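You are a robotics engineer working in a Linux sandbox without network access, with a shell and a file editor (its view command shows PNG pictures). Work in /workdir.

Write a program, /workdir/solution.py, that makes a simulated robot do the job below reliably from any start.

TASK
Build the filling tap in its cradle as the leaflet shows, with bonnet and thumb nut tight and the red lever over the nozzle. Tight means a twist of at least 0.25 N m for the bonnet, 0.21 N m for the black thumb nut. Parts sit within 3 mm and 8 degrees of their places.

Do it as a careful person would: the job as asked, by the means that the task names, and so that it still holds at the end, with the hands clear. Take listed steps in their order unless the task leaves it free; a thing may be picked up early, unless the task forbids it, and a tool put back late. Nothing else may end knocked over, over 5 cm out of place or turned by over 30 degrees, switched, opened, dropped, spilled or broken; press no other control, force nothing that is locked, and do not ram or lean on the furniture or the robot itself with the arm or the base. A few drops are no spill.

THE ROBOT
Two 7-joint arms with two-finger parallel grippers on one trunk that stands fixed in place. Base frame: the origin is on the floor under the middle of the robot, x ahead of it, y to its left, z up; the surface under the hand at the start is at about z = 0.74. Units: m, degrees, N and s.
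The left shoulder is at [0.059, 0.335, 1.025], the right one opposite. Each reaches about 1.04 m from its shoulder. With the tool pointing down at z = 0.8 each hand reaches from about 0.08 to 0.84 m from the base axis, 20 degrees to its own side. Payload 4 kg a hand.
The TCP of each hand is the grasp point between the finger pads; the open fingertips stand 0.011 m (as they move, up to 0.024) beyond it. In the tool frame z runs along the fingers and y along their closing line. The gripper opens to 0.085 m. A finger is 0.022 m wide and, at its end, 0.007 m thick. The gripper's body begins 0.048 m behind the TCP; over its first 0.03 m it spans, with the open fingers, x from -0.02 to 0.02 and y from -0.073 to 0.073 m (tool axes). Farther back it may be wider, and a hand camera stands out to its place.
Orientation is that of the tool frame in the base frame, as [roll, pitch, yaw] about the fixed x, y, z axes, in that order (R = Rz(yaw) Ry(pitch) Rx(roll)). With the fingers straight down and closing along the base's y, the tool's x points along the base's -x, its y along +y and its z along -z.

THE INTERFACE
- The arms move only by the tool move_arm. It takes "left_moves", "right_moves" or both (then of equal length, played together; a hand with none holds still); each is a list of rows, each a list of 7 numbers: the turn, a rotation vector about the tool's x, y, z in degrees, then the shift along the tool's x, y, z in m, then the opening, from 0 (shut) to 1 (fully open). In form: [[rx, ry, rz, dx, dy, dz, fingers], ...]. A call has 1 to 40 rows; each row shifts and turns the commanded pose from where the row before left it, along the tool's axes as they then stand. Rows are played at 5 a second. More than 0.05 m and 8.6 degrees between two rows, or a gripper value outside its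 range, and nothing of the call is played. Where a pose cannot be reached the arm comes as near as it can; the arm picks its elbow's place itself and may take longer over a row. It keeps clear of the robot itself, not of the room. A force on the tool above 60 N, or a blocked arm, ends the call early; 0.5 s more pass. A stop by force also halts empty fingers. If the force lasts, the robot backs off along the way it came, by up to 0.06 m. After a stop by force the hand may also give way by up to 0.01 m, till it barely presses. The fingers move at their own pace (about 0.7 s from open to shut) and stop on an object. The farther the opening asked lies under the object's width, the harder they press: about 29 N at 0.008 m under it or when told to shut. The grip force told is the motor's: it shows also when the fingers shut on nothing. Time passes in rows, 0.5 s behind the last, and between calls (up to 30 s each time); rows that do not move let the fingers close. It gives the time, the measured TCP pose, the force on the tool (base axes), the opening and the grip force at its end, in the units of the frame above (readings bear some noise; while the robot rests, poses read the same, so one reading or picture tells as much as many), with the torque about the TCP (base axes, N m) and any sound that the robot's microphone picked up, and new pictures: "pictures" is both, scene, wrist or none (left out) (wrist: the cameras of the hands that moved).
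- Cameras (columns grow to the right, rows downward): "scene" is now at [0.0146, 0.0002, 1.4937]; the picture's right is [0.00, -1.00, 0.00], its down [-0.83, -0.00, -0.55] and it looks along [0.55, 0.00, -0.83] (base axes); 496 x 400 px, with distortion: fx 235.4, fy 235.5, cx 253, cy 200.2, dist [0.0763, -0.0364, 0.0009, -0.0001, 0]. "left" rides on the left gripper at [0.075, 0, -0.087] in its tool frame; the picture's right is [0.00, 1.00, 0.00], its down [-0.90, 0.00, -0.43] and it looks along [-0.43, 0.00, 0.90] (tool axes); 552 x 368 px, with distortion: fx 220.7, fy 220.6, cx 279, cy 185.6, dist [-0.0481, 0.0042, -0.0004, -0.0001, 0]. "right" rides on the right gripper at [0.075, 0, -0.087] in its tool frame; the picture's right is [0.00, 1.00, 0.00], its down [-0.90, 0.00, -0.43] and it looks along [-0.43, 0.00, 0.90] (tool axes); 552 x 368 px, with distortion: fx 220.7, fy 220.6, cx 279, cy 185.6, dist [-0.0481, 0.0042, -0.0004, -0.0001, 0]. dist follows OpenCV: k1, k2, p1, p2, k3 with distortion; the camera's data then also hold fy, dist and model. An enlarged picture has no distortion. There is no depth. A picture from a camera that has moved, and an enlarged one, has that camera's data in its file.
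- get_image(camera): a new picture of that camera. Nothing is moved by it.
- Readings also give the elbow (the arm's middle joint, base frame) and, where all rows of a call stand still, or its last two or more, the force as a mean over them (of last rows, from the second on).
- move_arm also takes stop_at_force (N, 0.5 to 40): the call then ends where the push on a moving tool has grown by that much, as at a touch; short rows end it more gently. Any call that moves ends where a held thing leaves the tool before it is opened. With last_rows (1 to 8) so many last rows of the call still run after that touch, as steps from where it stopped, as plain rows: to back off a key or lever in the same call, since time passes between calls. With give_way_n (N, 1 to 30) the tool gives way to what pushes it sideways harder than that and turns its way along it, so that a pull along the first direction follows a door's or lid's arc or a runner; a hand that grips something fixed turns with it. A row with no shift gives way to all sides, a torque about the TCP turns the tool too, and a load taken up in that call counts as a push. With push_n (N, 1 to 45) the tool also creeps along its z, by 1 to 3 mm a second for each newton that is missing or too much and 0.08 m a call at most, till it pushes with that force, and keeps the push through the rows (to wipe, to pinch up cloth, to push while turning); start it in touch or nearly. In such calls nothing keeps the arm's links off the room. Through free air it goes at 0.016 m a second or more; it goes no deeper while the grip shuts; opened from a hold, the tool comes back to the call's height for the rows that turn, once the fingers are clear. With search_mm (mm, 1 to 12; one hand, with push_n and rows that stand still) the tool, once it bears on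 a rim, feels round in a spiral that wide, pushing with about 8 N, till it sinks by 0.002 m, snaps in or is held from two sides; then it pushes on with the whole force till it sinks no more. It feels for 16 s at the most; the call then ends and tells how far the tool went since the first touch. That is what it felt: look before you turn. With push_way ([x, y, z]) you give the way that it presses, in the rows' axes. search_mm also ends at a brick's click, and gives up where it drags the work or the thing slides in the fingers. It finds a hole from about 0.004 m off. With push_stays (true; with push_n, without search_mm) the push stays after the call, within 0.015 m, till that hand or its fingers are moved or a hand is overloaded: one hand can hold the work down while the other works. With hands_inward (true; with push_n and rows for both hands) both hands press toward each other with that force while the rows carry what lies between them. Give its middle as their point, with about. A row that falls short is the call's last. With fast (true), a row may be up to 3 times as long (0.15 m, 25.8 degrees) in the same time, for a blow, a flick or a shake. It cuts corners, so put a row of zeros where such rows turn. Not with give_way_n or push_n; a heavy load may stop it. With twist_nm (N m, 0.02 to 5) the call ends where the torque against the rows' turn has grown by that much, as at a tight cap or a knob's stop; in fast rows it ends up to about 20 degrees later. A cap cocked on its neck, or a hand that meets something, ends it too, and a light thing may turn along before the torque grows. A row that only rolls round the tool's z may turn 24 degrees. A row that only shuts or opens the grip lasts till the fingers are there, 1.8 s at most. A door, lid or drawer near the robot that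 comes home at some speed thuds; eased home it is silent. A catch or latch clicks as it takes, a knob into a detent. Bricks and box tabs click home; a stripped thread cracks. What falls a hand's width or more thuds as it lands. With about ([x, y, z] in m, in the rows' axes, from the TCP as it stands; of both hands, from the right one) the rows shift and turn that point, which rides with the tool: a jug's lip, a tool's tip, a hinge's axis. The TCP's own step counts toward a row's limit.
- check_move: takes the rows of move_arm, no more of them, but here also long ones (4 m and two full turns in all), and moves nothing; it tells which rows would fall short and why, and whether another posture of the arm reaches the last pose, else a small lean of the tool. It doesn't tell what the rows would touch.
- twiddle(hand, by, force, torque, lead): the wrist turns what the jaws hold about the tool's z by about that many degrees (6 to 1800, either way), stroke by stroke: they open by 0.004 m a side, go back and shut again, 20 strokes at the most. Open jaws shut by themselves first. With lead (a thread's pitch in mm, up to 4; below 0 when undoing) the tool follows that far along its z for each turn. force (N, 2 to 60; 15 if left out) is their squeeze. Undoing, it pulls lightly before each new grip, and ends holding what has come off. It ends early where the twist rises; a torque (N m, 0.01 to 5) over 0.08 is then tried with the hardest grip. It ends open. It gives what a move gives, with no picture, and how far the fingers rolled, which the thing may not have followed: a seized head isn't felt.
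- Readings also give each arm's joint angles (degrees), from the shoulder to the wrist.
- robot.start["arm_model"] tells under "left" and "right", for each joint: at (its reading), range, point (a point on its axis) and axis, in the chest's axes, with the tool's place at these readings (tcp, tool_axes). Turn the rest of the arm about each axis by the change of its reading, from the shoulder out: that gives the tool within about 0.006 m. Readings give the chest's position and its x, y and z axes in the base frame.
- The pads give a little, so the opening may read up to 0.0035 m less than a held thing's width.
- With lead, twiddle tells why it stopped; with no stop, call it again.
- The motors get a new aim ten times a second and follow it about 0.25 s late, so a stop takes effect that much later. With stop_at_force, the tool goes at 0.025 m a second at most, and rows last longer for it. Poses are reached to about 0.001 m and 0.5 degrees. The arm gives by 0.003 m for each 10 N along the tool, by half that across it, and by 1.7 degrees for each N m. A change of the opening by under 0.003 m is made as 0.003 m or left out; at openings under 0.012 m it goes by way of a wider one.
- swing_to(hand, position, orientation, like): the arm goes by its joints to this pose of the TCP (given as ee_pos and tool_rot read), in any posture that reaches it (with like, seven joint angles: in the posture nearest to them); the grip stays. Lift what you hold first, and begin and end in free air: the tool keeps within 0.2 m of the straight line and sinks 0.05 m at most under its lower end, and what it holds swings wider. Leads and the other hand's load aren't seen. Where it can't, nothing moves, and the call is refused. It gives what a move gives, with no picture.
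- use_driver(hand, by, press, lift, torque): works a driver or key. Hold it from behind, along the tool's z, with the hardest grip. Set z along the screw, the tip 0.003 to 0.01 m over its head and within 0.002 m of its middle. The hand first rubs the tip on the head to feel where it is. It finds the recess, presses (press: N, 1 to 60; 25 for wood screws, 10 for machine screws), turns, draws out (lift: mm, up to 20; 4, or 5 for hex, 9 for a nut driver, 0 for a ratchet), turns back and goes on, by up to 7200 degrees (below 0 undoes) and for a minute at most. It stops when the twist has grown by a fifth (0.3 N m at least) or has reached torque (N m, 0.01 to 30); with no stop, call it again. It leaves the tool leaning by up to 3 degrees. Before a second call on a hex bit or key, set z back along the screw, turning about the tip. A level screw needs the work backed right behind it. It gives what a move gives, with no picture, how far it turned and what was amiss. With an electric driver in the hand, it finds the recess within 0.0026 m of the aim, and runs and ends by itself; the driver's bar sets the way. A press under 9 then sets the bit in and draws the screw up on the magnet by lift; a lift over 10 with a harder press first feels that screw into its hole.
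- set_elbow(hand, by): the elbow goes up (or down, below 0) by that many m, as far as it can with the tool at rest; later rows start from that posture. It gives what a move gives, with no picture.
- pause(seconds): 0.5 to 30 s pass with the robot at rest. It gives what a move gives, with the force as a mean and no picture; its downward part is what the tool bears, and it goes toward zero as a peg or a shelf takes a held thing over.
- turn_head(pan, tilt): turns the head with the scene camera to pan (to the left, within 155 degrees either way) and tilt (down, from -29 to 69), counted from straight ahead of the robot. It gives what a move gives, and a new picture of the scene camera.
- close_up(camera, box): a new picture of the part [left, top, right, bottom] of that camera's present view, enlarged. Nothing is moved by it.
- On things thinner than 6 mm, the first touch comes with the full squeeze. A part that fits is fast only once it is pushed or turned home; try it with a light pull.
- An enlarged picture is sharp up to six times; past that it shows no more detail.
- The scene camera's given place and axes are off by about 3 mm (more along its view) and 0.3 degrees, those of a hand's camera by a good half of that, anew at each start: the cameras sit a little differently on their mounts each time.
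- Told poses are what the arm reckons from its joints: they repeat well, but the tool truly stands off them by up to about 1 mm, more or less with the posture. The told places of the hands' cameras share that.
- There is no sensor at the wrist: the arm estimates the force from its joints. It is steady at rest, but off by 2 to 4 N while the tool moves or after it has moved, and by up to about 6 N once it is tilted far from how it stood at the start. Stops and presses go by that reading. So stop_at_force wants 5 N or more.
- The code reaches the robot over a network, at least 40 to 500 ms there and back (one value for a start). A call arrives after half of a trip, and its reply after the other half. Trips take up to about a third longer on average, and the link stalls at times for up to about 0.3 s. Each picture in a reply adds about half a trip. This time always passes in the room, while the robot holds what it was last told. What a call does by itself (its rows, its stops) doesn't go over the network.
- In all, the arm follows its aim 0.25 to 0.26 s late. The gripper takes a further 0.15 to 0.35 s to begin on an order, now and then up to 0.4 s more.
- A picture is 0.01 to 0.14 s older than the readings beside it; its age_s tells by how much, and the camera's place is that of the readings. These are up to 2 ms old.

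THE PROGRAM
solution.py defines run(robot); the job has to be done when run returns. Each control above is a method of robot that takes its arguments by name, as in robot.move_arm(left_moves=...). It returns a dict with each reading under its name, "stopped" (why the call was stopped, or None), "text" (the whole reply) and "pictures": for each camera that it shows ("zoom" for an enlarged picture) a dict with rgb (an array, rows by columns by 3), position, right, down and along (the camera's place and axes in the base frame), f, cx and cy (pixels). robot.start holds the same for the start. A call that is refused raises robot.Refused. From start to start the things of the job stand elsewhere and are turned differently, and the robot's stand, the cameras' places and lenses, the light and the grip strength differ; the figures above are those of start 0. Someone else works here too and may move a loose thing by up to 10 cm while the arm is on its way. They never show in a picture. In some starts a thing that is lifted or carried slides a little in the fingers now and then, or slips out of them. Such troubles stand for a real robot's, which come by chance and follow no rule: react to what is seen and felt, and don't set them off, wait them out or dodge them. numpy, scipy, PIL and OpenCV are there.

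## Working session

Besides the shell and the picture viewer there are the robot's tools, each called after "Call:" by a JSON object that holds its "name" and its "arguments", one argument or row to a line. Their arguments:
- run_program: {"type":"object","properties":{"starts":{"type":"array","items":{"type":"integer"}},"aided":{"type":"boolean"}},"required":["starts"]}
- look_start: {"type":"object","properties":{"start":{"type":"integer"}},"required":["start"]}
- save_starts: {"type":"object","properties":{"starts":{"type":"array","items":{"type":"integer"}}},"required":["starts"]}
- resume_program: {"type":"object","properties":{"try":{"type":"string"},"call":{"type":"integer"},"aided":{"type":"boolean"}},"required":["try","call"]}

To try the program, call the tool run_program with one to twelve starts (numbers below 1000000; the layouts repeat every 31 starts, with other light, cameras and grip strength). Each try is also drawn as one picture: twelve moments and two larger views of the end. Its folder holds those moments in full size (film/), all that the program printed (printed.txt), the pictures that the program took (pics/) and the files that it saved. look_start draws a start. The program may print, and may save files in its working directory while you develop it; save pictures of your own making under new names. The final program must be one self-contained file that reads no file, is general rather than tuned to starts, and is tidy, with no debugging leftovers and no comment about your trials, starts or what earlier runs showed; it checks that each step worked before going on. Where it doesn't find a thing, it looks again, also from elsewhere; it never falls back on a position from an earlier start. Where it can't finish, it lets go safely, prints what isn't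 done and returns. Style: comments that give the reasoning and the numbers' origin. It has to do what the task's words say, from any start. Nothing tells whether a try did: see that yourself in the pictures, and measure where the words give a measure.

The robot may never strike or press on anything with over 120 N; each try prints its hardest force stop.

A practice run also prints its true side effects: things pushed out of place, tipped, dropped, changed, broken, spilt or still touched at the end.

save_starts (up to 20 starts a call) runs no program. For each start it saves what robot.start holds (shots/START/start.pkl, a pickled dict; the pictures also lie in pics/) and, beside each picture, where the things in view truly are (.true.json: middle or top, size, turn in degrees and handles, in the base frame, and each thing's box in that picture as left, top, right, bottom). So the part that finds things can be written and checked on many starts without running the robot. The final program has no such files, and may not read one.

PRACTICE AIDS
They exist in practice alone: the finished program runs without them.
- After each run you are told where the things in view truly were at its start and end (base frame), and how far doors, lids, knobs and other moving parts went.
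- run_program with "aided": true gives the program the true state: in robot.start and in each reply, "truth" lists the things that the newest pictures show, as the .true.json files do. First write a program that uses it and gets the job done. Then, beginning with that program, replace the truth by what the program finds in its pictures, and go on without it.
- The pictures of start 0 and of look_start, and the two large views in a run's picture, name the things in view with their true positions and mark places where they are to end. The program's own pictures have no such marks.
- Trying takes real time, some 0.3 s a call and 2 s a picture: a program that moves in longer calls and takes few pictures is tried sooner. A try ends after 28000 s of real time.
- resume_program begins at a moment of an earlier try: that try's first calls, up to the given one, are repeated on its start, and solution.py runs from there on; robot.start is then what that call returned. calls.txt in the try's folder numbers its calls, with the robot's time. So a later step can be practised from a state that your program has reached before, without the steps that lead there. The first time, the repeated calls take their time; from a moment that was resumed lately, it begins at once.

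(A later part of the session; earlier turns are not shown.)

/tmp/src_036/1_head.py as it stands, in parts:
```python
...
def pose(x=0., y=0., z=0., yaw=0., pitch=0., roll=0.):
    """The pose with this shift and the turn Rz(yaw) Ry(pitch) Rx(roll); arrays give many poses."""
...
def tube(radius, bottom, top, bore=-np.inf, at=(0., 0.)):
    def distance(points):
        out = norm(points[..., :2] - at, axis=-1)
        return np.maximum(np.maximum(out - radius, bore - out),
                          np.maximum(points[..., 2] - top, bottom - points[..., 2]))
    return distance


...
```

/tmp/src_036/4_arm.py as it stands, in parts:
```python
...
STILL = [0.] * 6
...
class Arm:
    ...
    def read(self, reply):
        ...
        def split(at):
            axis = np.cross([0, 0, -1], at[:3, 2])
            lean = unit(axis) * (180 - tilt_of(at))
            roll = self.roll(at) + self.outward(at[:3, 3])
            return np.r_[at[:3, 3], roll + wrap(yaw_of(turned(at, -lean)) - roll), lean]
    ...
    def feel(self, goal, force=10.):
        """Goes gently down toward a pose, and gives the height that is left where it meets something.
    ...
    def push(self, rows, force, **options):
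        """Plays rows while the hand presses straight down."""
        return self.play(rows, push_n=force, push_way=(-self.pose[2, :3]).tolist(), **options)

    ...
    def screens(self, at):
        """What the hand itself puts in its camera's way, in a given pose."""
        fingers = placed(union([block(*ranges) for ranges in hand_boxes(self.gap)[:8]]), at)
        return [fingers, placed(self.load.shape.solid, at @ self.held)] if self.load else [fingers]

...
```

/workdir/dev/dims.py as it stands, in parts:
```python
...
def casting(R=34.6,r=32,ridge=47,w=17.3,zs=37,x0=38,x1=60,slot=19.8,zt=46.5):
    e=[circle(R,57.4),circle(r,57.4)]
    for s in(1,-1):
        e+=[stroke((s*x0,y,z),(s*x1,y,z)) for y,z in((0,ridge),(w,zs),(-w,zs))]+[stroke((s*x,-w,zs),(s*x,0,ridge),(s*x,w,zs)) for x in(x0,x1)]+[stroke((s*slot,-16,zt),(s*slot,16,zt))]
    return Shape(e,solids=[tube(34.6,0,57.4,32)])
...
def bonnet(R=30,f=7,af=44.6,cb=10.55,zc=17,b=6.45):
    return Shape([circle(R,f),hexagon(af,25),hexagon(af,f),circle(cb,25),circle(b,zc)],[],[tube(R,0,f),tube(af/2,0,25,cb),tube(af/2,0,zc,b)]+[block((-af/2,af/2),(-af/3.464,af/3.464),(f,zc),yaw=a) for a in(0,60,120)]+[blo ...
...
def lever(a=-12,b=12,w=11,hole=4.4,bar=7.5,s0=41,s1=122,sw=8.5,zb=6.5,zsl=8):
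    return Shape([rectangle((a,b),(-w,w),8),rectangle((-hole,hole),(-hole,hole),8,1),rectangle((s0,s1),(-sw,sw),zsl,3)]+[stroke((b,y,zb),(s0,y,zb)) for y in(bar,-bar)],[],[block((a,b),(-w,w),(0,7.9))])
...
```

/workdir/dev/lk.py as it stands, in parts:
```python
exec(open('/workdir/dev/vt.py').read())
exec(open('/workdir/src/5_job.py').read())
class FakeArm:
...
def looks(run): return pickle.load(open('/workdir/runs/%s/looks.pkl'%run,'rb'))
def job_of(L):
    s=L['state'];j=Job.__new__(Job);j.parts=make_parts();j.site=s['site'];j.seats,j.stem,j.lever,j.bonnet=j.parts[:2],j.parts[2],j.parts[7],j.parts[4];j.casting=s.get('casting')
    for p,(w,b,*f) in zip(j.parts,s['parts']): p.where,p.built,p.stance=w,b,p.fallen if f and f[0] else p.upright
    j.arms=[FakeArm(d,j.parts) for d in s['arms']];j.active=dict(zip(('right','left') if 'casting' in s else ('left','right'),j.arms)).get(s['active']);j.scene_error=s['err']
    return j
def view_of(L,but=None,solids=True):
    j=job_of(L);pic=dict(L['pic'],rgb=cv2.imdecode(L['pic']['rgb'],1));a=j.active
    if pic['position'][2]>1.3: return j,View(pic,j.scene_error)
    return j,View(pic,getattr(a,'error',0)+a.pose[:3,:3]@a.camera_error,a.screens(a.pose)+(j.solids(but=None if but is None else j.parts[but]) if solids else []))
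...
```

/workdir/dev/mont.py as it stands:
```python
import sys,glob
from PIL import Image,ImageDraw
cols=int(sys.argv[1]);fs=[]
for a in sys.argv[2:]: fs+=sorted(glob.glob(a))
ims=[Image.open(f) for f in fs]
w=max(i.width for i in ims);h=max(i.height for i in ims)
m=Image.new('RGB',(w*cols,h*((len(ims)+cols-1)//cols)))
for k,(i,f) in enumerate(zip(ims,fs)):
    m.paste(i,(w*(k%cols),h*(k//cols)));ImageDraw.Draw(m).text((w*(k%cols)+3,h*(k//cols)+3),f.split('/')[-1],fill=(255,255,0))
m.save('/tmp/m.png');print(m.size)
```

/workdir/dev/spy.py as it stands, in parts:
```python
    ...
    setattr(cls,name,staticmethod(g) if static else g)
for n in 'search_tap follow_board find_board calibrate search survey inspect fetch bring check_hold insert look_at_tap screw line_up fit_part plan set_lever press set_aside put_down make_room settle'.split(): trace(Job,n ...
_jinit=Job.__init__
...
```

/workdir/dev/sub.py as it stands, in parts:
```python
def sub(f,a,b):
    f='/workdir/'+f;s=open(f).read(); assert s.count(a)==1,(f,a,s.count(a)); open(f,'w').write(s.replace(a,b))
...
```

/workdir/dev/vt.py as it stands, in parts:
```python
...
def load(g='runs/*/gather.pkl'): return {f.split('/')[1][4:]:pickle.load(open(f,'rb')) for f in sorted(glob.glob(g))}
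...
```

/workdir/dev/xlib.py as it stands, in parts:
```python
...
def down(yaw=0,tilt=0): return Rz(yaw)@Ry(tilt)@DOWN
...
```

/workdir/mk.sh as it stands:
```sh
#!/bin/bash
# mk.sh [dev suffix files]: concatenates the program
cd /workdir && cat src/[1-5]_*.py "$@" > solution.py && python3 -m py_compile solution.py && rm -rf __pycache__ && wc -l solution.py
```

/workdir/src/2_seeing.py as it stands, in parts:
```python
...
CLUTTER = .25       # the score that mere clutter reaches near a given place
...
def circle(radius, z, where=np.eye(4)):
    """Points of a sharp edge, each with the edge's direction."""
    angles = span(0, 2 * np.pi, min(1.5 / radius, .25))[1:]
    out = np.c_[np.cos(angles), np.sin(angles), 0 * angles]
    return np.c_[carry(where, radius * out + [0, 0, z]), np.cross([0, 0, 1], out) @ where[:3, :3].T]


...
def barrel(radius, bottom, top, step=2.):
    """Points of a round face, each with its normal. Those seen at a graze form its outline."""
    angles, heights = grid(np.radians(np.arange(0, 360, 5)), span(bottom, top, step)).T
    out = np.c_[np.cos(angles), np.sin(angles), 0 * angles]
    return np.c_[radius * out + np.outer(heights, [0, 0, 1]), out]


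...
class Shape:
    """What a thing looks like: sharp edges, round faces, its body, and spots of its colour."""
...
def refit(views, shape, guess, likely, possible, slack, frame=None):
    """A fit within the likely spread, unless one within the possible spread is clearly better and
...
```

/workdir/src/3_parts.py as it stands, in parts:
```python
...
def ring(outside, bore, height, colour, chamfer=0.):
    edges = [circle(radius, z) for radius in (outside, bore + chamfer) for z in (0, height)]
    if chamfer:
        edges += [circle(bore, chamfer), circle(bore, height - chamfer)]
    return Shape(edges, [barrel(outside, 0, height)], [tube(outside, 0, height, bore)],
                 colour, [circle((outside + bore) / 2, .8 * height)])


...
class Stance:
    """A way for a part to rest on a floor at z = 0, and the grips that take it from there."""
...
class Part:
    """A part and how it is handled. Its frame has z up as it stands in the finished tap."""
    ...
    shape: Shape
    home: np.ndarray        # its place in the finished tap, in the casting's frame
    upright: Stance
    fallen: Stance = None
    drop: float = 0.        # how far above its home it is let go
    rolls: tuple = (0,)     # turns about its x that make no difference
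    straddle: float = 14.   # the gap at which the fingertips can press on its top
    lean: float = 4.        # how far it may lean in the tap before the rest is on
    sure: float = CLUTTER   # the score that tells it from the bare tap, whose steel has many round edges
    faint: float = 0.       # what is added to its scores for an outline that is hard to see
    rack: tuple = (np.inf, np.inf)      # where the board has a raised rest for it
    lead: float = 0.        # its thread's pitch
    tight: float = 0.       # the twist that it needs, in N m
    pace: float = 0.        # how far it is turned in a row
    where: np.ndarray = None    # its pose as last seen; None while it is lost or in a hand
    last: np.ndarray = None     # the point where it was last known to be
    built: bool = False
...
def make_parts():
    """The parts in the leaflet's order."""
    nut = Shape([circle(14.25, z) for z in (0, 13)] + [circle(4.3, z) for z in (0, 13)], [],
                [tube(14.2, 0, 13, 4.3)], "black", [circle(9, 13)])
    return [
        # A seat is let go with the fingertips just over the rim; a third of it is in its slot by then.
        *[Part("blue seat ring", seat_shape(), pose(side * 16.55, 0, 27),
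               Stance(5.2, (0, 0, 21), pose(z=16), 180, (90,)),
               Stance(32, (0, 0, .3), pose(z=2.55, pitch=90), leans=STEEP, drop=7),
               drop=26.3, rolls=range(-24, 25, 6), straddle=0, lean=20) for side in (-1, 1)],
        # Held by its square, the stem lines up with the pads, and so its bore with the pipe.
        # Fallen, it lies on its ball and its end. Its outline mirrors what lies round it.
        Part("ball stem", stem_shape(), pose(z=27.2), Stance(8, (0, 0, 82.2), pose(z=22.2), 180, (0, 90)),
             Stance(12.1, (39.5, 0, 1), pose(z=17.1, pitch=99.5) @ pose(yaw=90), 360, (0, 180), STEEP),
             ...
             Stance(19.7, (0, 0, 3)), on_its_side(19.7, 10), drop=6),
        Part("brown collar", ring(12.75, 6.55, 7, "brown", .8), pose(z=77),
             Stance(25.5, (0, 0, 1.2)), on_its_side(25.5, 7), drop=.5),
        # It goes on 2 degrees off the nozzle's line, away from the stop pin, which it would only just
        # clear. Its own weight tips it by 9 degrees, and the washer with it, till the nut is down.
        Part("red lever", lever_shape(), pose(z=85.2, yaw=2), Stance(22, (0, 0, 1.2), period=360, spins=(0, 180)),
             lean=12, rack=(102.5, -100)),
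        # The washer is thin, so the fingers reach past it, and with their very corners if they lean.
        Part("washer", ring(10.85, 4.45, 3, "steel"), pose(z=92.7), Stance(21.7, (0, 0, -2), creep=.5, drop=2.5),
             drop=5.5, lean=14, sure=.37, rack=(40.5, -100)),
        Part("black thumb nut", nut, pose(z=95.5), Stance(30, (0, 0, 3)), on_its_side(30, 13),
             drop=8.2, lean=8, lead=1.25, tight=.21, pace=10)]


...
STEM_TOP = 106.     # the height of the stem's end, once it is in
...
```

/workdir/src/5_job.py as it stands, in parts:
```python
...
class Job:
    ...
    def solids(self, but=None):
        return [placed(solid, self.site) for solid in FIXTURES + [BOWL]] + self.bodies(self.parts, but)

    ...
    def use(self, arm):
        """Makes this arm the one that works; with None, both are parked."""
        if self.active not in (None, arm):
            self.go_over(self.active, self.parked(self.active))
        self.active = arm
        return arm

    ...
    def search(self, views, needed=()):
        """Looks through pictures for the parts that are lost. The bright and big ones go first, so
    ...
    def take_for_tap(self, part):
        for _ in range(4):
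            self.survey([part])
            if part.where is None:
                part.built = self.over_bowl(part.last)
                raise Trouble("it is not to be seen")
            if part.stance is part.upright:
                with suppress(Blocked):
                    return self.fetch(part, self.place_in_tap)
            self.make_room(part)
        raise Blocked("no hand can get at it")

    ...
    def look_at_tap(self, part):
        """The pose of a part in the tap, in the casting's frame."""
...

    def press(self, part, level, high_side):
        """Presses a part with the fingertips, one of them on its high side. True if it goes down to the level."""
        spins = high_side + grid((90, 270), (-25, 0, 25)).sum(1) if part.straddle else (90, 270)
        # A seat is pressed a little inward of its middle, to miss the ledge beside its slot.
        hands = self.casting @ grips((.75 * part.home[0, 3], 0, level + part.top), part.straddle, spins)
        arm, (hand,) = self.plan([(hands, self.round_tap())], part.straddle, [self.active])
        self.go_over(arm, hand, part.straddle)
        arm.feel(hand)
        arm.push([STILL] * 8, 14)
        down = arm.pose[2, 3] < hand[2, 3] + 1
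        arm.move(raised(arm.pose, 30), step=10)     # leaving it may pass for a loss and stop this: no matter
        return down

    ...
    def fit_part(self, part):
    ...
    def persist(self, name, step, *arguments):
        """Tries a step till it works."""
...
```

```bash
cd /workdir && cat > /tmp/a15.py <<'E'
exec(open('/workdir/dev/lk.py').read())
from multiprocessing import Pool
D=pickle.load(open('/tmp/washers.pkl','rb'))
B=[]
for f in sorted(glob.glob('/workdir/runs/03[16]*/looks.pkl')):
    run=f.split('/')[3];L=looks(run)
    for l in open('/workdir/runs/%s/dev_log.txt'%run):
        m=re.search(r'fit#\d+ red lever ([\d.]+) \[(.*?)\] spread \((2, 2, 1).*pics \[(.*?)\]',l)
        if m: B.append(dict(run=run,kind='B',looks=[L[int(k)] for k in m.group(4).split(',')]));break
R,b,h,c=11.2,4.5,2.9,.4
S=[tube(R-c,0,h,b+c),tube(R,c,h-c,b)];F=[barrel(R,c,h-c)];sp=[circle(7.6,2.4)]
M={'old':make_parts()[8].shape,
   'all':Shape([circle(R-c,h),circle(b+c,h),circle(R,h-c),circle(R,c),circle(b,h-c),circle(b,c)],F,S,'steel',sp),
   'four':Shape([circle(R-c,h),circle(b+c,h),circle(R,c),circle(b,c)],F,S,'steel',sp),
   'five':Shape([circle(R-c,h),circle(b+c,h),circle(R,c),circle(b,c),circle(b,h-c)],F,S,'steel',sp)}
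def ev(it):
    n,d=it;sh=M[n];j=job_of(d['looks'][0]);vs=[view_of(l,but=8)[1] for l in d['looks']]
    if d['kind']=='H':
        v=vs[0];v.screens=v.screens[:1];a=j.active
        w,s=refit([v],sh,a.pose@a.held,(2.5,1.2,1,0,0,0),(7,1.5,7,2,15,2),.7,a.pose@pose(z=20));return s,(inv(a.pose)@w)[0,3]-a.held[0,3]
    if d['kind']=='B':
        j.parts[7].where=j.casting@pose(z=85.2);j.parts[7].built=True
        for v in vs: v.screens=v.screens[:1]+j.solids(but=j.parts[8])
    w,s=refit(vs,sh,j.casting@pose(z=92.7),(2,2,1,0,2,2),(5,5,12,0,12,12),1.5);return s,(inv(j.casting)@w)[2,3]
with Pool(2) as P:
    for n in M:
        for k in 'HTB':
            r=np.array(P.map(ev,[(n,d) for d in D+B if d['kind']==k]))
            print(n,k,' '.join('%.2f'%x for x in r[:,0]));print('    ',' '.join('%.1f'%x for x in r[:,1]),flush=True)
E
OMP_NUM_THREADS=1 timeout 570 python3 /tmp/a15.py
```

```text
old H 0.52 0.53 0.53 0.51 0.53 0.55 0.56 0.50 0.53 0.44 0.53 0.53 0.55 0.48 0.54 0.51
     -0.4 -1.2 -1.2 -1.1 -0.9 -0.8 -0.7 -0.9 -1.0 -3.3 -0.7 -0.1 -0.4 -1.0 -1.1 0.1
old T 0.42 0.40 0.52 0.49 0.47 0.46 0.52 0.44 0.51 0.29 0.47 0.42 0.50 0.44 0.54 0.45
     93.7 93.7 93.7 93.7 93.7 93.7 94.4 94.3 93.5 102.8 93.5 94.6 94.0 93.7 94.4 93.5
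old B 0.24 0.27 0.27 0.26 0.29 0.27 0.21 0.25 0.21 0.18 0.24 0.23 0.23 0.24 0.25 0.26
     93.4 92.2 92.6 92.2 91.0 91.7 91.7 91.7 91.7 92.4 92.4 91.7 92.6 91.9 93.7 93.7
all H 0.60 0.64 0.63 0.62 0.64 0.65 0.65 0.60 0.59 0.55 0.61 0.62 0.64 0.61 0.67 0.59
     -0.4 -1.3 -1.3 -1.1 -1.0 -0.9 -0.8 -1.0 -1.1 -0.6 -0.9 -0.2 -0.4 -1.2 -1.3 0.1
all T 0.42 0.36 0.41 0.43 0.45 0.42 0.46 0.39 0.42 0.24 0.40 0.41 0.41 0.40 0.50 0.42
     93.7 93.2 93.4 93.7 95.2 93.6 93.5 94.4 93.5 102.0 93.7 94.2 93.6 93.7 94.5 93.7
all B 0.26 0.25 0.27 0.25 0.27 0.23 0.23 0.26 0.24 0.19 0.28 0.22 0.23 0.24 0.27 0.29
     93.7 93.7 92.8 92.4 92.6 91.7 91.7 93.7 91.7 91.7 92.1 92.4 93.7 93.7 93.0 93.7
four H 0.63 0.68 0.68 0.68 0.68 0.68 0.68 0.63 0.65 0.60 0.64 0.70 0.67 0.65 0.71 0.65
     -0.4 -1.2 -1.3 -1.0 -0.9 -0.9 -0.7 -0.9 -1.0 -0.4 -0.9 -0.1 -0.4 -1.0 -1.2 0.1
four T 0.45 0.40 0.47 0.40 0.46 0.39 0.50 0.35 0.43 0.27 0.39 0.41 0.43 0.35 0.52 0.39
     94.6 92.9 94.2 93.7 95.8 93.7 93.7 93.0 95.4 101.7 93.6 94.3 94.5 93.7 94.1 93.5
four B 0.26 0.26 0.30 0.26 0.29 0.22 0.23 0.25 0.20 0.17 0.29 0.22 0.23 0.30 0.27 0.28
     91.7 91.7 92.6 92.5 92.5 91.9 91.9 93.7 91.8 92.2 92.6 91.7 93.7 92.7 93.0 93.7
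five H 0.62 0.66 0.66 0.65 0.65 0.65 0.66 0.62 0.60 0.56 0.64 0.65 0.66 0.63 0.69 0.61
     -0.4 -1.2 -1.3 -1.1 -0.9 -0.8 -0.7 -1.0 -1.0 -0.5 -0.9 -0.1 -0.4 -1.1 -1.2 0.2
five T 0.43 0.37 0.45 0.41 0.40 0.43 0.42 0.39 0.36 0.24 0.40 0.41 0.44 0.40 0.52 0.40
     94.5 92.8 93.7 93.7 93.7 95.2 93.7 93.0 93.6 102.3 93.7 93.7 94.3 93.7 94.1 93.7
five B 0.29 0.25 0.24 0.26 0.29 0.24 0.23 0.31 0.24 0.19 0.27 0.24 0.29 0.25 0.27 0.31
     93.7 93.7 93.3 92.6 92.8 92.1 92.2 93.6 91.8 91.9 92.3 92.7 93.7 93.7 93.7 93.7
```

```bash
cd /workdir && python3 - <<'E'
s=open('/tmp/a15.py').read()
i=s.index("M={'old'");j=s.index("def ev(")
s=s[:i]+'''M={'four-':Shape([circle(R-c,h),circle(b+c,h),circle(R,c),circle(b,c)],[],S,'steel',sp),
   'two':Shape([circle(R-c,h),circle(b+c,h)],[],S,'steel',sp),
   'ring':Shape([circle(10.8,3),circle(4.9,3),circle(10.8,0),circle(4.9,0)],[barrel(10.8,0,3)],[tube(10.8,0,3,4.5)],'steel',sp)}
'''+s[j:]
open('/tmp/a16.py','w').write(s)
E
OMP_NUM_THREADS=1 timeout 570 python3 /tmp/a16.py
```

```text
four- H 0.67 0.71 0.70 0.70 0.72 0.72 0.71 0.66 0.68 0.63 0.66 0.73 0.69 0.66 0.71 0.67
     -0.3 -1.2 -1.3 -1.0 -0.9 -0.8 -0.7 -1.0 -1.0 -0.4 -0.9 -0.1 -0.4 -1.0 -1.2 0.2
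four- T 0.45 0.39 0.46 0.44 0.45 0.42 0.49 0.41 0.50 0.25 0.42 0.41 0.45 0.42 0.53 0.46
     94.6 94.8 94.1 93.7 95.7 95.4 93.7 94.5 94.7 102.2 95.3 93.7 94.4 94.6 94.1 94.5
four- B 0.24 0.19 0.25 0.26 0.27 0.23 0.25 0.24 0.19 0.18 0.29 0.24 0.20 0.22 0.25 0.27
     93.7 93.7 91.9 92.4 92.9 92.0 91.1 93.7 91.7 91.7 93.0 92.5 93.7 93.7 93.2 93.7
two H 0.69 0.73 0.70 0.70 0.76 0.77 0.79 0.68 0.83 0.67 0.66 0.77 0.69 0.67 0.71 0.72
     -0.2 -1.0 -1.2 -0.9 -0.6 -0.6 -0.5 -0.8 -1.0 -0.2 -0.7 0.1 -0.2 -0.8 -1.1 0.4
two T 0.51 0.40 0.51 0.53 0.53 0.45 0.59 0.46 0.56 0.27 0.51 0.49 0.53 0.50 0.55 0.48
     93.7 93.7 93.5 94.6 95.2 94.9 94.2 94.5 94.5 103.1 95.2 94.4 94.1 95.0 93.7 94.2
two B 0.23 0.25 0.26 0.23 0.24 0.23 0.25 0.26 0.25 0.18 0.27 0.22 0.23 0.24 0.29 0.29
     93.7 93.7 92.6 91.7 93.2 93.0 91.9 93.7 92.2 92.4 92.3 93.3 93.7 91.7 93.2 93.7
ring H 0.64 0.69 0.63 0.63 0.72 0.72 0.69 0.64 0.71 0.58 0.64 0.72 0.62 0.62 0.64 0.69
     0.0 -0.8 -1.0 -0.6 -0.5 -0.4 -0.3 -0.5 -0.9 -0.2 -0.4 0.3 0.1 -0.6 -0.9 0.5
ring T 0.44 0.44 0.44 0.44 0.50 0.48 0.53 0.43 0.57 0.27 0.46 0.43 0.49 0.45 0.52 0.51
     93.7 94.7 93.6 93.7 95.5 95.4 93.7 93.7 94.7 102.0 93.7 93.7 93.7 93.7 94.4 94.5
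ring B 0.23 0.26 0.33 0.26 0.32 0.22 0.26 0.27 0.18 0.17 0.26 0.20 0.22 0.23 0.28 0.24
     91.7 91.7 94.2 92.6 91.8 92.0 92.6 93.7 91.8 91.7 91.9 92.6 93.7 93.7 93.0 93.7
```

```bash
cd /workdir && cat > /tmp/e4.py <<'E'
exec(open('/workdir/dev/sub.py').read())
f='src/3_parts.py'
sub(f,'''    return [
        # A seat is let go''','''    # Only the washer's top face shows well: its chamfers and sides mirror what lies round it.
    washer = Shape([circle(10.8, 3), circle(4.9, 3)], [], [tube(10.8, 0, 3, 4.5)], "steel", [circle(7.8, 3)])
    return [
        # A seat is let go''')
sub(f,'''Part("washer", ring(10.85, 4.45, 3, "steel"), pose(z=92.7), Stance(21.7, (0, 0, -2), creep=.5, drop=2.5),
             drop=5.5, lean=14, sure=.37,''','''Part("washer", washer, pose(z=92.7), Stance(21.7, (0, 0, -2), creep=.5, drop=2.5),
             drop=5.5, lean=14, proud=3.5, sure=.35,''')
sub(f,'''    sure: float = CLUTTER ''','''    proud: float = 2.       # and how far it may stand over its place
    sure: float = CLUTTER ''')
f='src/5_job.py'
sub(f,'''        for _ in range(4):
            sits = self.look_at_tap(part)
            if sits[2, 3] < level + 2 and''','''        for look in range(4):
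            try:
                sits = self.look_at_tap(part)
            except Trouble:
                if look or level < self.bonnet.home[2, 3] + self.bonnet.top / 2:
                    raise
                # What goes on over the bonnet may hang cocked on the stem's end, where the look misses it.
                sits, part.built = pose(z=STEM_TOP + 5), True
            if sits[2, 3] < level + part.proud and''')
E
python3 /tmp/e4.py && sed -i "s/make_room settle'/make_room settle drag'/" dev/spy.py && ./mk.sh dev/spy.py && python3 - <<'E'
exec(open('/workdir/dev/lk.py').read())
for p in make_parts(): print(p.name,p.top,p.foot,len(p.shape.points),len(p.shape.spots),p.shape.radius.round(1))
E
python3 dev/res.py 036_start71 | tail -8; cat dev/res.py; cat dev/drop.py
```

```text
1793 solution.py
blue seat ring 16.0 16.0 402 55 16.1
blue seat ring 16.0 16.0 402 55 16.1
ball stem 79.3 22.2 943 36 79.4
red gasket 4.0 0.0 498 114 30.3
bonnet 25.0 0.0 391 72 35.2
yellow packing 10.0 0.0 289 35 14.0
brown collar 7.0 0.0 298 41 14.5
red lever 8.5 0.0 174 18 121.4
washer 3.0 0.0 72 33 11.2
black thumb nut 13.0 0.0 172 38 19.3
[(30, 'fit_part', '[blue seat ring]'), (38, 'insert', '[left, Place(frame=array([[  0.  ,   ]'), (46, 'settle', '[blue seat ring]'), (51, 'fit_part', '[blue seat ring]'), (59, 'insert', '[left, Place(frame=array([[ -0.  ,   ]'), (67, 'settle', '[blue seat ring]'), (72, 'fit_part', '[ball stem]'), (80, 'insert', '[left, Place(frame=array([[ -0.  ,   ]'), (93, 'settle', '[ball stem]'), (98, 'fit_part', '[red gasket]'), (106, 'insert', '[left, Place(frame=array([[ -0.  ,   ]'), (114, 'settle', '[red gasket]'), (129, 'fit_part', '[bonnet]'), (138, 'insert', '[right, Place(frame=array([[ -0.  ,   ]'), (146, 'settle', '[bonnet]'), (151, 'screw', '[bonnet]'),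 (216, 'fit_part', '[yellow packing]'), (224, 'insert', '[right, Place(frame=array([[  0.  ,   ]'), (233, 'settle', '[yellow packing]'), (238, 'fit_part', '[brown collar]'), (246, 'insert', '[right, Place(frame=array([[ -0.01,   ]'), (255, 'settle', '[brown collar]'), (260, 'fit_part', '[red lever]'), (273, 'insert', '[right, Place(frame=array([[ -0.01,   ]'), (282, 'settle', '[red lever]'), (287, 'fit_part', '[washer]'), (295, 'insert', '[right, Place(frame=array([[ -0.01,   ]'), (309, 'settle', '[washer]'), (314, 'fit_part', '[washer]'), (372, 'fit_part', '[washer]'), (430, 'fit_part', '[washer]'), (488, 'fit_part', '[washer]'), (538, 'end', '')]
# res.py RUN [call]: lists states / writes /tmp/st.py with STATE
import sys,pickle,base64
S=pickle.load(open('/workdir/runs/%s/states.pkl'%sys.argv[1],'rb'))
if len(sys.argv)<3: print([(k,v[0],v[1]) for k,v in S.items() if k!='mounts'])
else:
    c=int(sys.argv[2]);open('/tmp/st.py','w').write('STATE=%r\n'%base64.b64encode(pickle.dumps((S[c][2],S['mounts'],c))))

# practice only: drops parts over the tap
_insert=Job.insert
def insert(self,arm,place):
    if not hasattr(D,'rng'):
        D.rng=np.random.default_rng(int(abs(self.site[0,3])*1000)%100000+SEED);D.done=set()
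    part=arm.load
    if part.name not in D.done:
        D.done.add(part.name)
        if D.rng.random()<CHANCE.get(part.name,0):
            hand=self.approach(arm,place)[0]
            off=carry(pose(yaw=yaw_of(hand)),np.array([[-D.rng.uniform(5,45),D.rng.uniform(-15,15),0]]))[0]
            self.go_over(arm,pose(*off)@hand)
            log('DROP',part.name,rel(arm.pose@arm.held))
            arm.set_fingers(arm.gap+6);arm.set_fingers(0)
    return _insert(self,arm,place)
Job.insert=insert
SEED=0
CHANCE={'yellow packing':.7,'brown collar':.7,'washer':.8,'black thumb nut':.8,'red gasket':.25,'bonnet':.2,'red lever':.25}
```

```bash
cd /workdir && python3 dev/res.py 036_start71 309 && cat > /tmp/x.py <<'E'
def ENTRY(j):
    for part in j.parts[8:]:
        j.persist(part.name, j.fit_part, part)
    j.persist(j.lever.name, j.set_lever)
    j.use(None)
E
./mk.sh dev/spy.py /tmp/st.py /tmp/x.py
```

```text
1799 solution.py
```

Call:
{"name": "resume_program", "arguments": {
  "try": "036_start71",
  "call": 309,
  "aided": true
}}

```text
start 71: the program ran to its end; ended at 1287 s after 385 calls; force stops 0; side effects: none; picture: runs/037_start71/film.png
truly, at the start (base frame, m): seat ring middle [0.517, 0.175, 0.766], turned -90.0 degrees; seat ring middle [0.517, 0.12, 0.766], turned -90.0 degrees; ball stem middle [0.572, 0.199, 0.8], turned -54.0 degrees; bonnet gasket middle [0.686, 0.155, 0.76], turned -90.0 degrees; stem packing middle [0.469, 0.08, 0.755], turned -175.0 degrees; gland collar middle [0.477, -0.005, 0.753], turned -164.0 degrees; lever washer middle [0.511, -0.075, 0.759], turned -90.0 degrees; red lever middle [0.511, -0.193, 0.762], turned -90.0 degrees; bonnet middle [0.711, -0.129, 0.762], turned 36.0 degrees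; black thumb nut middle [0.608, -0.187, 0.756], turned -78.0 degrees; valve casting middle [0.611, -0.051, 0.796], turned -90.0 degrees; green work board middle [0.601, -0.05, 0.761], turned -90.0 degrees
truly, at the end (base frame, m): seat ring middle [0.612, -0.052, 0.777], turned -90.0 degrees; seat ring middle [0.612, -0.019, 0.777], turned -89.0 degrees; ball stem middle [0.611, -0.036, 0.806], turned -89.0 degrees; bonnet gasket middle [0.612, -0.036, 0.798], turned -127.0 degrees; stem packing middle [0.612, -0.036, 0.822], turned 167.0 degrees; gland collar middle [0.612, -0.036, 0.83], turned -177.0 degrees; lever washer middle [0.613, -0.036, 0.854], turned -81.0 degrees; red lever middle [0.612, -0.091, 0.831], turned -89.0 degrees; bonnet middle [0.611, -0.035, 0.812], turned 143.0 degrees; black thumb nut middle [0.608, -0.187, 0.756], turned -78.0 degrees
The washer: it is not in the tap.
The washer: it is not where it was seen before.
The washer: it is not where it was seen before.
The washer: it is not to be seen.
The washer: it is not to be seen.
The washer: it is not to be seen.
The washer: it is not to be seen.
The washer: it is not to be seen.
Traceback (most recent call last):
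  File "solution.py", line 1786, in run
    restore(j,st);ENTRY(j)
                  ~~~~~^^^
  File "solution.py", line 1797, in ENTRY
    j.persist(part.name, j.fit_part, part)
    ~~~~~~~~~^^^^^^^^^^^^^^^^^^^^^^^^^^^^^
  File "solution.py", line 1635, in persist
    raise Trouble(f"the {name} is not as it should be")
<run_path>.Trouble: the washer is not as it should be

calls 694 sim 1285.4 real 1616 built 8
```

```bash
cd /workdir && head -60 runs/037_start71/dev_log.txt | cut -c1-215
```

```text
 309  672.4  1068  > fit_part [washer]
 309  672.4  1068   > settle [washer]
 309  672.4  1068    > look_at_tap [washer]
 310  673.6  1069     . move_arm r 3 {} tcp [  0.65   0.63 148.63] h 118.0 lean 5.8 gap 27.3 F [-0.6  1.  -1.1] Mz -0.07 J [24 46 -8 65  5 63 -3]  
 311  675.1  1070     . move_arm r 2 {} tcp [  7.15 -13.83 147.53] h 118.9 lean 0.2 gap 59.8 F [-0.7  1.4 -1.8] Mz -0.05 J [25 48 -7 61  6 71 -3]  
 313  678.8  1075     . move_arm r 14 {} tcp [-14.41  -5.06 147.53] h 19.1 lean 0.1 gap 59.8 F [-1.  -0.1 -0.8] Mz -0.04 J [ 36  51  15  56 -12  75 -94]  
 314  678.8  1076     fit#1 washer 0.18 [ 2.47 -0.31 93.7  -0.62 -0.07  2.  ] spread (2, 2, 1, 0, 2, 2) pics [0, 1]
 314  678.8  1076     fit#2 washer 0.26 [  1.26   2.17 101.97  -0.77  -2.     4.23] spread (5, 5, 12, 0, 12, 12) pics [0, 1]
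 314  678.8  1076    TROUBLE look_at_tap it is not in the tap
 314  678.8  1076    > press [washer, 92.70, -180.00]
 314  678.8  1076     < plan [right, [[  0.48   0.36 119.91 114.38   0.   180.  ]], 0.00]
 315  682.8  1078     . move_arm r 13 {} tcp [  0.06  -0.27 147.13] h 114.9 lean 0.3 gap 13.6 F [-2.3  2.  -0.4] Mz -0.06 J [26 50 -6 56  5 74 -6]  
 316  684.6  1082     . move_arm r 7 {'stop_at_force': 10.0} tcp [ -0.45   1.03 134.53] h 114.8 lean 0.2 gap 14.0 F [-3.2  1.2  0.9] Mz 0.00 J [26 51 -5 56  5 72 -6] STOP row 6 (right hand): F changed by as much as 
 317  686.0  1086     . move_arm r 4 {'stop_at_force': 10.0} tcp [ -0.25   1.03 134.43] h 114.9 lean 0.5 gap 14.0 F [-0.7 -0.5  0.1] Mz -0.10 J [26 51 -6 58  5 71 -6] STOP row 4 (right hand): F changed by as much as
 318  688.2  1093     . move_arm r 8 {'push_n': 14} tcp [ -1.26   2.32 133.53] h 114.9 lean 1.0 gap 14.7 F [-2.  -0.5 13.6] Mz -0.12 J [26 51 -6 58  5 71 -6]  
 319  689.9  1097     . move_arm r 5 {} tcp [ -0.95   1.42 152.23] h 114.9 lean 0.8 gap 13.6 F [-2.7  0.2 -1.7] Mz 0.06 J [26 50 -6 56  4 73 -6]  
 319  689.9  1097    < press False
 319  689.9  1097    > look_at_tap [washer]
 320  691.4  1098     . move_arm r 2 {} tcp [  6.94 -13.43 147.53] h 114.9 lean 0.3 gap 59.5 F [-0.9 -0.1 -1.1] Mz -0.12 J [26 48 -6 60  4 72 -6]  
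 322  695.1  1101     . move_arm r 14 {} tcp [ 13.     9.01 147.13] h -145.2 lean 0.2 gap 59.5 F [-1.7  1.6 -1.4] Mz -0.06 J [ 16  54 -27  54  22  76  86]  
 323  695.1  1102     fit#3 washer 0.19 [ 1.73 -1.57 93.62 -0.63  0.49 -1.85] spread (2, 2, 1, 0, 2, 2) pics [2, 3]
 323  695.1  1102     fit#4 washer 0.27 [ 1.59 -1.08 95.69 -0.97  2.43 -8.11] spread (5, 5, 12, 0, 12, 12) pics [2, 3]
 323  695.1  1102    TROUBLE look_at_tap it is not in the tap
 323  695.1  1102   TROUBLE settle it is not in the tap
 323  695.1  1102  TROUBLE fit_part it is not in the tap
 323  695.1  1102  > fit_part [washer]
 324  699.3  1104    . move_arm r 14 {} tcp [  7.85 -14.62 190.43] h 118.4 lean 0.1 gap 85.1 F [-1.7 -0.2 -2.5] Mz -0.04 J [25 46 -7 56  5 78 -3]  
 325  699.3  1105      found 0s washer None;
 325  699.3  1105    > search_tap [washer]
 326  701.9  1107     . move_arm r 8 {} tcp [ 13.95 -13.78 146.43] h 66.7 lean 0.2 gap 85.1 F [-1.  -0.7 -0.7] Mz 0.15 J [ 30  47   5  62  -4  71 -48]  
 328  705.6  1110     . move_arm r 14 {} tcp [ 34.98  -3.15 147.33] h 166.8 lean 0.3 gap 85.1 F [-0.9 -0.6 -1.5] Mz -0.08 J [ 17  49 -18  61  14  72  43]  
 329  705.6  1111     fit#5 washer 0.19 [114.56  19.95  76.99  -0.86   7.07  -6.97] spread (4, 4, 5, 0, 12, 12) pics [5, 6]
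 329  705.6  1111     fit#6 washer 0.22 [-68.68   5.74  44.05   2.52 -11.67 -12.29] spread (4, 4, 5, 0, 12, 12) pics [5, 6]
 329  705.6  1111     fit#7 washer 0.19 [121.51  18.06  64.99   1.5  -11.84  -7.29] spread (4, 4, 5, 0, 12, 12) pics [5, 6]
 329  705.6  1111     fit#8 washer 0.17 [-72.84   2.89  36.35  -0.65   3.08 -11.99] spread (4, 4, 5, 0, 12, 12) pics [5, 6]
 329  705.6  1111     fit#9 washer 0.26 [-15.07 -17.19  63.99   2.35 -11.06 -12.09] spread (4, 4, 5, 0, 12, 12) pics [5, 6]
 329  705.6  1112     fit#10 washer 0.33 [-12.76 -14.96  69.19   1.39  -6.5  -12.1 ] spread (4, 4, 5, 0, 12, 12) pics [5, 6]
 329  705.6  1112     fit#11 washer 0.18 [ 49.55   7.05  41.22   0.62  -2.89 -12.  ] spread (4, 4, 5, 0, 12, 12) pics [5, 6]
 329  705.6  1112     fit#12 washer 0.17 [49.32 11.54 50.09  0.41 -3.39 -6.85] spread (4, 4, 5, 0, 12, 12) pics [5, 6]
 329  705.6  1112     fit#13 washer 0.27 [-15.81 -18.55  61.    -2.51  11.68 -12.21] spread (4, 4, 5, 0, 12, 12) pics [5, 6]
 329  705.6  1112     fit#14 washer 0.00 [-19.92 -19.82  40.     0.     0.     0.  ] spread (4, 4, 5, 0, 12, 12) pics [5, 6]
 329  705.6  1112     fit#15 washer 0.12 [-28.91 -29.82  27.02  -0.52 -11.99   2.5 ] spread (4, 4, 5, 0, 12, 12) pics [5, 6]
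 329  705.6  1113     fit#16 washer 0.15 [117.55  19.54  75.76   2.53 -11.67 -12.31] spread (4, 4, 5, 0, 12, 12) pics [5, 6]
 329  705.6  1113     fit#17 washer 0.00 [14.35 -3.6  40.    0.    0.    0.  ] spread (4, 4, 5, 0, 12, 12) pics [5, 6]
 329  705.6  1113     fit#18 washer 0.16 [-72.85   2.99  36.41  -0.36   1.72 -11.98] spread (4, 4, 5, 0, 12, 12) pics [5, 6]
 329  705.6  1113     fit#19 washer 0.22 [-71.04   5.07  43.     2.39 -11.49 -11.83] spread (4, 4, 5, 0, 12, 12) pics [5, 6]
 329  705.6  1113     fit#20 washer 0.00 [14.2 -5.7 32.   0.   0.   0. ] spread (4, 4, 5, 0, 12, 12) pics [5, 6]
 329  705.6  1114     fit#21 washer 0.28 [-16.27 -18.89  60.11  -2.53  11.79 -12.21] spread (4, 4, 5, 0, 12, 12) pics [5, 6]
 329  705.6  1114     fit#22 washer 0.19 [-17.51 -14.1   69.37  -1.71 -11.91   8.2 ] spread (4, 4, 5, 0, 12, 12) pics [5, 6]
 329  705.6  1114     fit#23 washer 0.28 [-15.8  -18.54  61.    -2.45  11.76 -11.86] spread (4, 4, 5, 0, 12, 12) pics [5, 6]
 329  705.6  1114     fit#24 washer 0.12 [-17.88 -12.57  75.75  -0.87  -4.57  10.87] spread (4, 4, 5, 0, 12, 12) pics [5, 6]
 330  713.2  1119    . move_arm r 13 {} tcp [ 386.   -269.28  280.43] h 75.2 lean 0.2 gap 85.1 F [-0.9  1.3 -1. ] Mz -0.08 J [-12   0   6 110   0  70   3]  
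 333  713.2  1121      found 0s washer None;
 337  713.2  1125      found 1s washer None;
 338  719.6  1127    . move_arm r 14 {} tcp [  4.43  66.26 188.33] h 115.6 lean 0.2 gap 85.1 F [-1.4 -0.7 -0.9] Mz 0.09 J [23 61 -8 26  8 93 -2]  
 339  719.6  1128      found 0s washer None;
 340  723.8  1131    . move_arm r 14 {} tcp [ 385.81 -269.99  282.43] h 75.3 lean 0.1 gap 85.1 F [-1.9  2.2 -0.9] Mz 0.04 J [-12  -1   6 110   0  71   3]  
 341  726.8  1133    . move_arm l 12 {} tcp [-175.56   13.84  189.53] h 71.8 lean 0.3 gap 84.7 F [ 0.1  0.7 -0.3] Mz -0.23 J [18 44 -1 60  1 76 -1]  
 342  726.8  1133      found 0s washer None;
 343  730.2  1135    . move_arm l 12 {} tcp [-454.4  -275.16  279.93] h 105.2 lean 0.4 gap 84.7 F [-0.2  0.3  0.2] Mz -0.20 J [ -6  -1  12 111   0  70   4]  
```

```bash
cd /workdir && python3 dev/mont.py 2 runs/037_start71/f001_*.jpg runs/037_start71/f003_*.jpg; grep -n "press\|push_n\|STOP" runs/037_start71/dev_log.txt | cut -c1-150 | sed -n 1,40p; sed -n 485,500p runs/036_start71/dev_log.txt | cut -c1-170
```

```text
(1104, 744)
10: 314  678.8  1076    > press [washer, 92.70, -180.00]
13: 316  684.6  1082     . move_arm r 7 {'stop_at_force': 10.0} tcp [ -0.45   1.03 134.53] h 114.8 lean 0.2 gap 14.0 F [-3.2  1.2  0.9] Mz 0.00 J [26 
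14: 317  686.0  1086     . move_arm r 4 {'stop_at_force': 10.0} tcp [ -0.25   1.03 134.43] h 114.9 lean 0.5 gap 14.0 F [-0.7 -0.5  0.1] Mz -0.10 J [26
15: 318  688.2  1093     . move_arm r 8 {'push_n': 14} tcp [ -1.26   2.32 133.53] h 114.9 lean 1.0 gap 14.7 F [-2.  -0.5 13.6] Mz -0.12 J [26 51 -6 58
17: 319  689.9  1097    < press False
 298  658.0  1230       held [ -3.64   1.13  22.4  132.89   4.44 176.08]
 299  658.0  1232     fit#117 CASTING 0.69 [ 0.48  0.36  0.   -0.62  0.    0.  ] spread (3, 3, 0, 1.5, 0, 0) pics [79]
 299  658.0  1232     fit#118 CASTING 0.69 [ 0.47  0.35  0.   -0.6   0.    0.  ] spread (15, 15, 0, 5, 0, 0) pics [79]
 300  658.0  1235     fit#119 other 0.56 [ 1.94 -0.05  0.   -0.62  0.    0.  ] spread (3, 3, 0, 0, 0, 0) pics [80]
 300  658.0  1235     < plan [right, [[   0.53    0.71  132.67  117.4    -5.9  -179.42], [   0.53    0.71  120.87  117.4    -5.9  -179.42]], 0.00]
 301  660.9  1237     . move_arm r 2 {} tcp [ -0.15   0.43 149.33] h 118.2 lean 6.1 gap 21.3 F [-2.1 -0.9 -2. ] Mz 0.06 J [24 46 -8 66  6 63 -3]  
 302  662.5  1239     . move_arm r 5 {'stop_at_force': 10.0} tcp [ -0.05   0.33 132.63] h 118.2 lean 6.0 gap 21.3 F [-1.1  3.  -0.5] Mz -0.02 J [24 47 -8 67  6 61 -4]  
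 302  662.5  1239    < bring [   0.53    0.71  120.87  117.4    -5.9  -179.42]
 303  663.9  1243    . move_arm r 4 {'stop_at_force': 10.0} tcp [ -0.45   1.03 124.63] h 117.8 lean 6.2 gap 21.3 F [-3.4  1.4  5.7] Mz -0.01 J [24 47 -8 67  6 59 -4]  
 304  665.0  1248    . move_arm r 2 {} tcp [  0.75   0.53 124.63] h 117.7 lean 5.9 gap 21.3 F [-1.2  0.6 -0.3] Mz -0.05 J [24 47 -7 67  6 60 -4]  
 305  668.0  1262    . move_arm r 12 {'push_n': 10} tcp [ -0.75   1.62 124.53] h 117.5 lean 6.3 gap 21.3 F [-4.5 -1.2  8.7] Mz -0.07 J [24 47 -7 67  6 60 -4]  
 306  669.1  1266    . move_arm r 2 {} tcp [  0.35   0.43 124.43] h 118.1 lean 5.9 gap 21.3 F [0.  1.3 1.1] Mz -0.14 J [24 47 -7 67  6 60 -4]  
 307  670.1  1271    . move_arm r 2 {'stop_at_force': 10.0} tcp [ -0.25   1.33 124.43] h 118.0 lean 6.0 gap 21.3 F [-0.1  0.5  3.3] Mz -0.08 J [24 48 -8 67  5 60 -3]  
 308  671.1  1275    . move_arm r 2 {} tcp [  0.35   0.53 124.53] h 118.0 lean 5.8 gap 21.3 F [0.8 0.8 0.8] Mz -0.06 J [24 48 -8 67  6 60 -3]  
 309  672.4  1278   . move_arm r 2 {} tcp [  0.45   0.53 123.33] h 118.0 lean 5.8 gap 27.3 F [-1.8 -1.  -2.4] Mz 0.01 J [24 48 -8 67  6 60 -3]  
 309  672.4  1278   > settle [washer]
```

View /tmp/m.png

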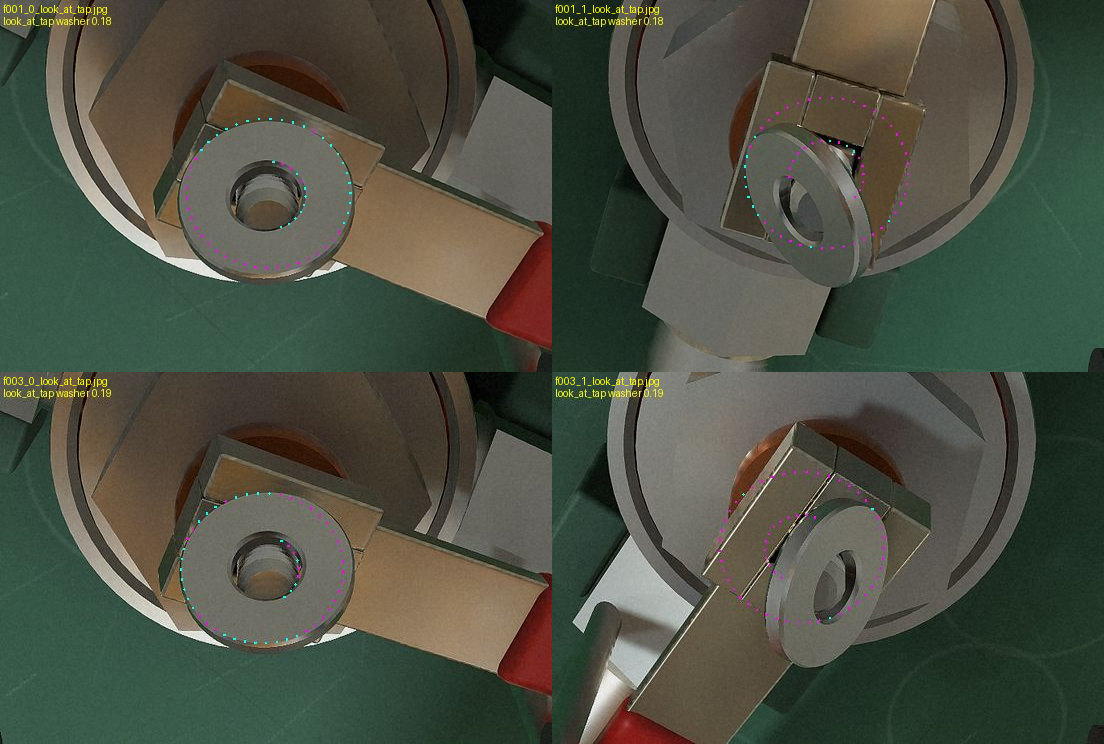

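```bash
cd /workdir && cat > /tmp/e5.py <<'E'
exec(open('/workdir/dev/sub.py').read())
f='src/5_job.py'
sub(f,'''        arm.feel(hand)
        arm.push([STILL] * 8, 14)
''','''        # A ring that hangs high on the stem has to be slid to the middle before it can go down.
        hangs = arm.feel(hand) > 8 and self.over_bonnet(part)
        arm.push([STILL] * 8, 14, **{"search_mm": 5} if hangs else {})
''')
sub(f,'if look or level < self.bonnet.home[2, 3] + self.bonnet.top / 2:','if look or not self.over_bonnet(part):')
sub(f,'''                # What goes on over the bonnet may hang cocked on the stem's end, where the look misses it.
                sits, part.built = pose(z=STEM_TOP + 5), True
''','''                sits, part.built = pose(z=STEM_TOP + 5), True     # it may hang cocked on the stem's end
''')
sub(f,'''    def press(self, part, level, high_side):''','''    def over_bonnet(self, part):
        return self.parts.index(part) > self.parts.index(self.bonnet)

    def press(self, part, level, high_side):''')
E
python3 /tmp/e5.py && cat > /tmp/x.py <<'E'
def ENTRY(j):
    j.fit_part(j.parts[8])
    raise SystemExit
E
./mk.sh dev/spy.py /tmp/st.py /tmp/x.py
```

```text
1800 solution.py
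```

Call:
{"name": "resume_program", "arguments": {
  "try": "036_start71",
  "call": 309,
  "aided": true
}}

```text
start 71: the program ran to its end; ended at 700 s after 14 calls; force stops 0; side effects: none; picture: runs/038_start71/film.png
truly, at the start (base frame, m): seat ring middle [0.517, 0.175, 0.766], turned -90.0 degrees; seat ring middle [0.517, 0.12, 0.766], turned -90.0 degrees; ball stem middle [0.572, 0.199, 0.8], turned -54.0 degrees; bonnet gasket middle [0.686, 0.155, 0.76], turned -90.0 degrees; stem packing middle [0.469, 0.08, 0.755], turned -175.0 degrees; gland collar middle [0.477, -0.005, 0.753], turned -164.0 degrees; lever washer middle [0.511, -0.075, 0.759], turned -90.0 degrees; red lever middle [0.511, -0.193, 0.762], turned -90.0 degrees; bonnet middle [0.711, -0.129, 0.762], turned 36.0 degrees; black thumb nut middle [0.608, -0.187, 0.756], turned -78.0 degrees; valve casting middle [0.611, -0.051, 0.796], turned -90.0 degrees; green work board middle [0.601, -0.05, 0.761], turned -90.0 degrees
truly, at the end (base frame, m): ball stem middle [0.612, -0.036, 0.806], turned -87.0 degrees; gland collar middle [0.612, -0.036, 0.83], turned -178.0 degrees; lever washer middle [0.612, -0.037, 0.845], turned -84.0 degrees; red lever middle [0.615, -0.091, 0.831], turned -87.0 degrees; bonnet middle [0.612, -0.035, 0.812], turned 143.0 degrees; black thumb nut middle [0.608, -0.187, 0.756], turned -78.0 degrees; valve casting middle [0.611, -0.051, 0.796], turned -91.0 degrees; green work board middle [0.601, -0.05, 0.761], turned -90.0 degrees; tap leaflet middle [0.869, -0.027, 0.873], turned -90.0 degrees
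calls 323 sim 700.1 real 56 built 9
```

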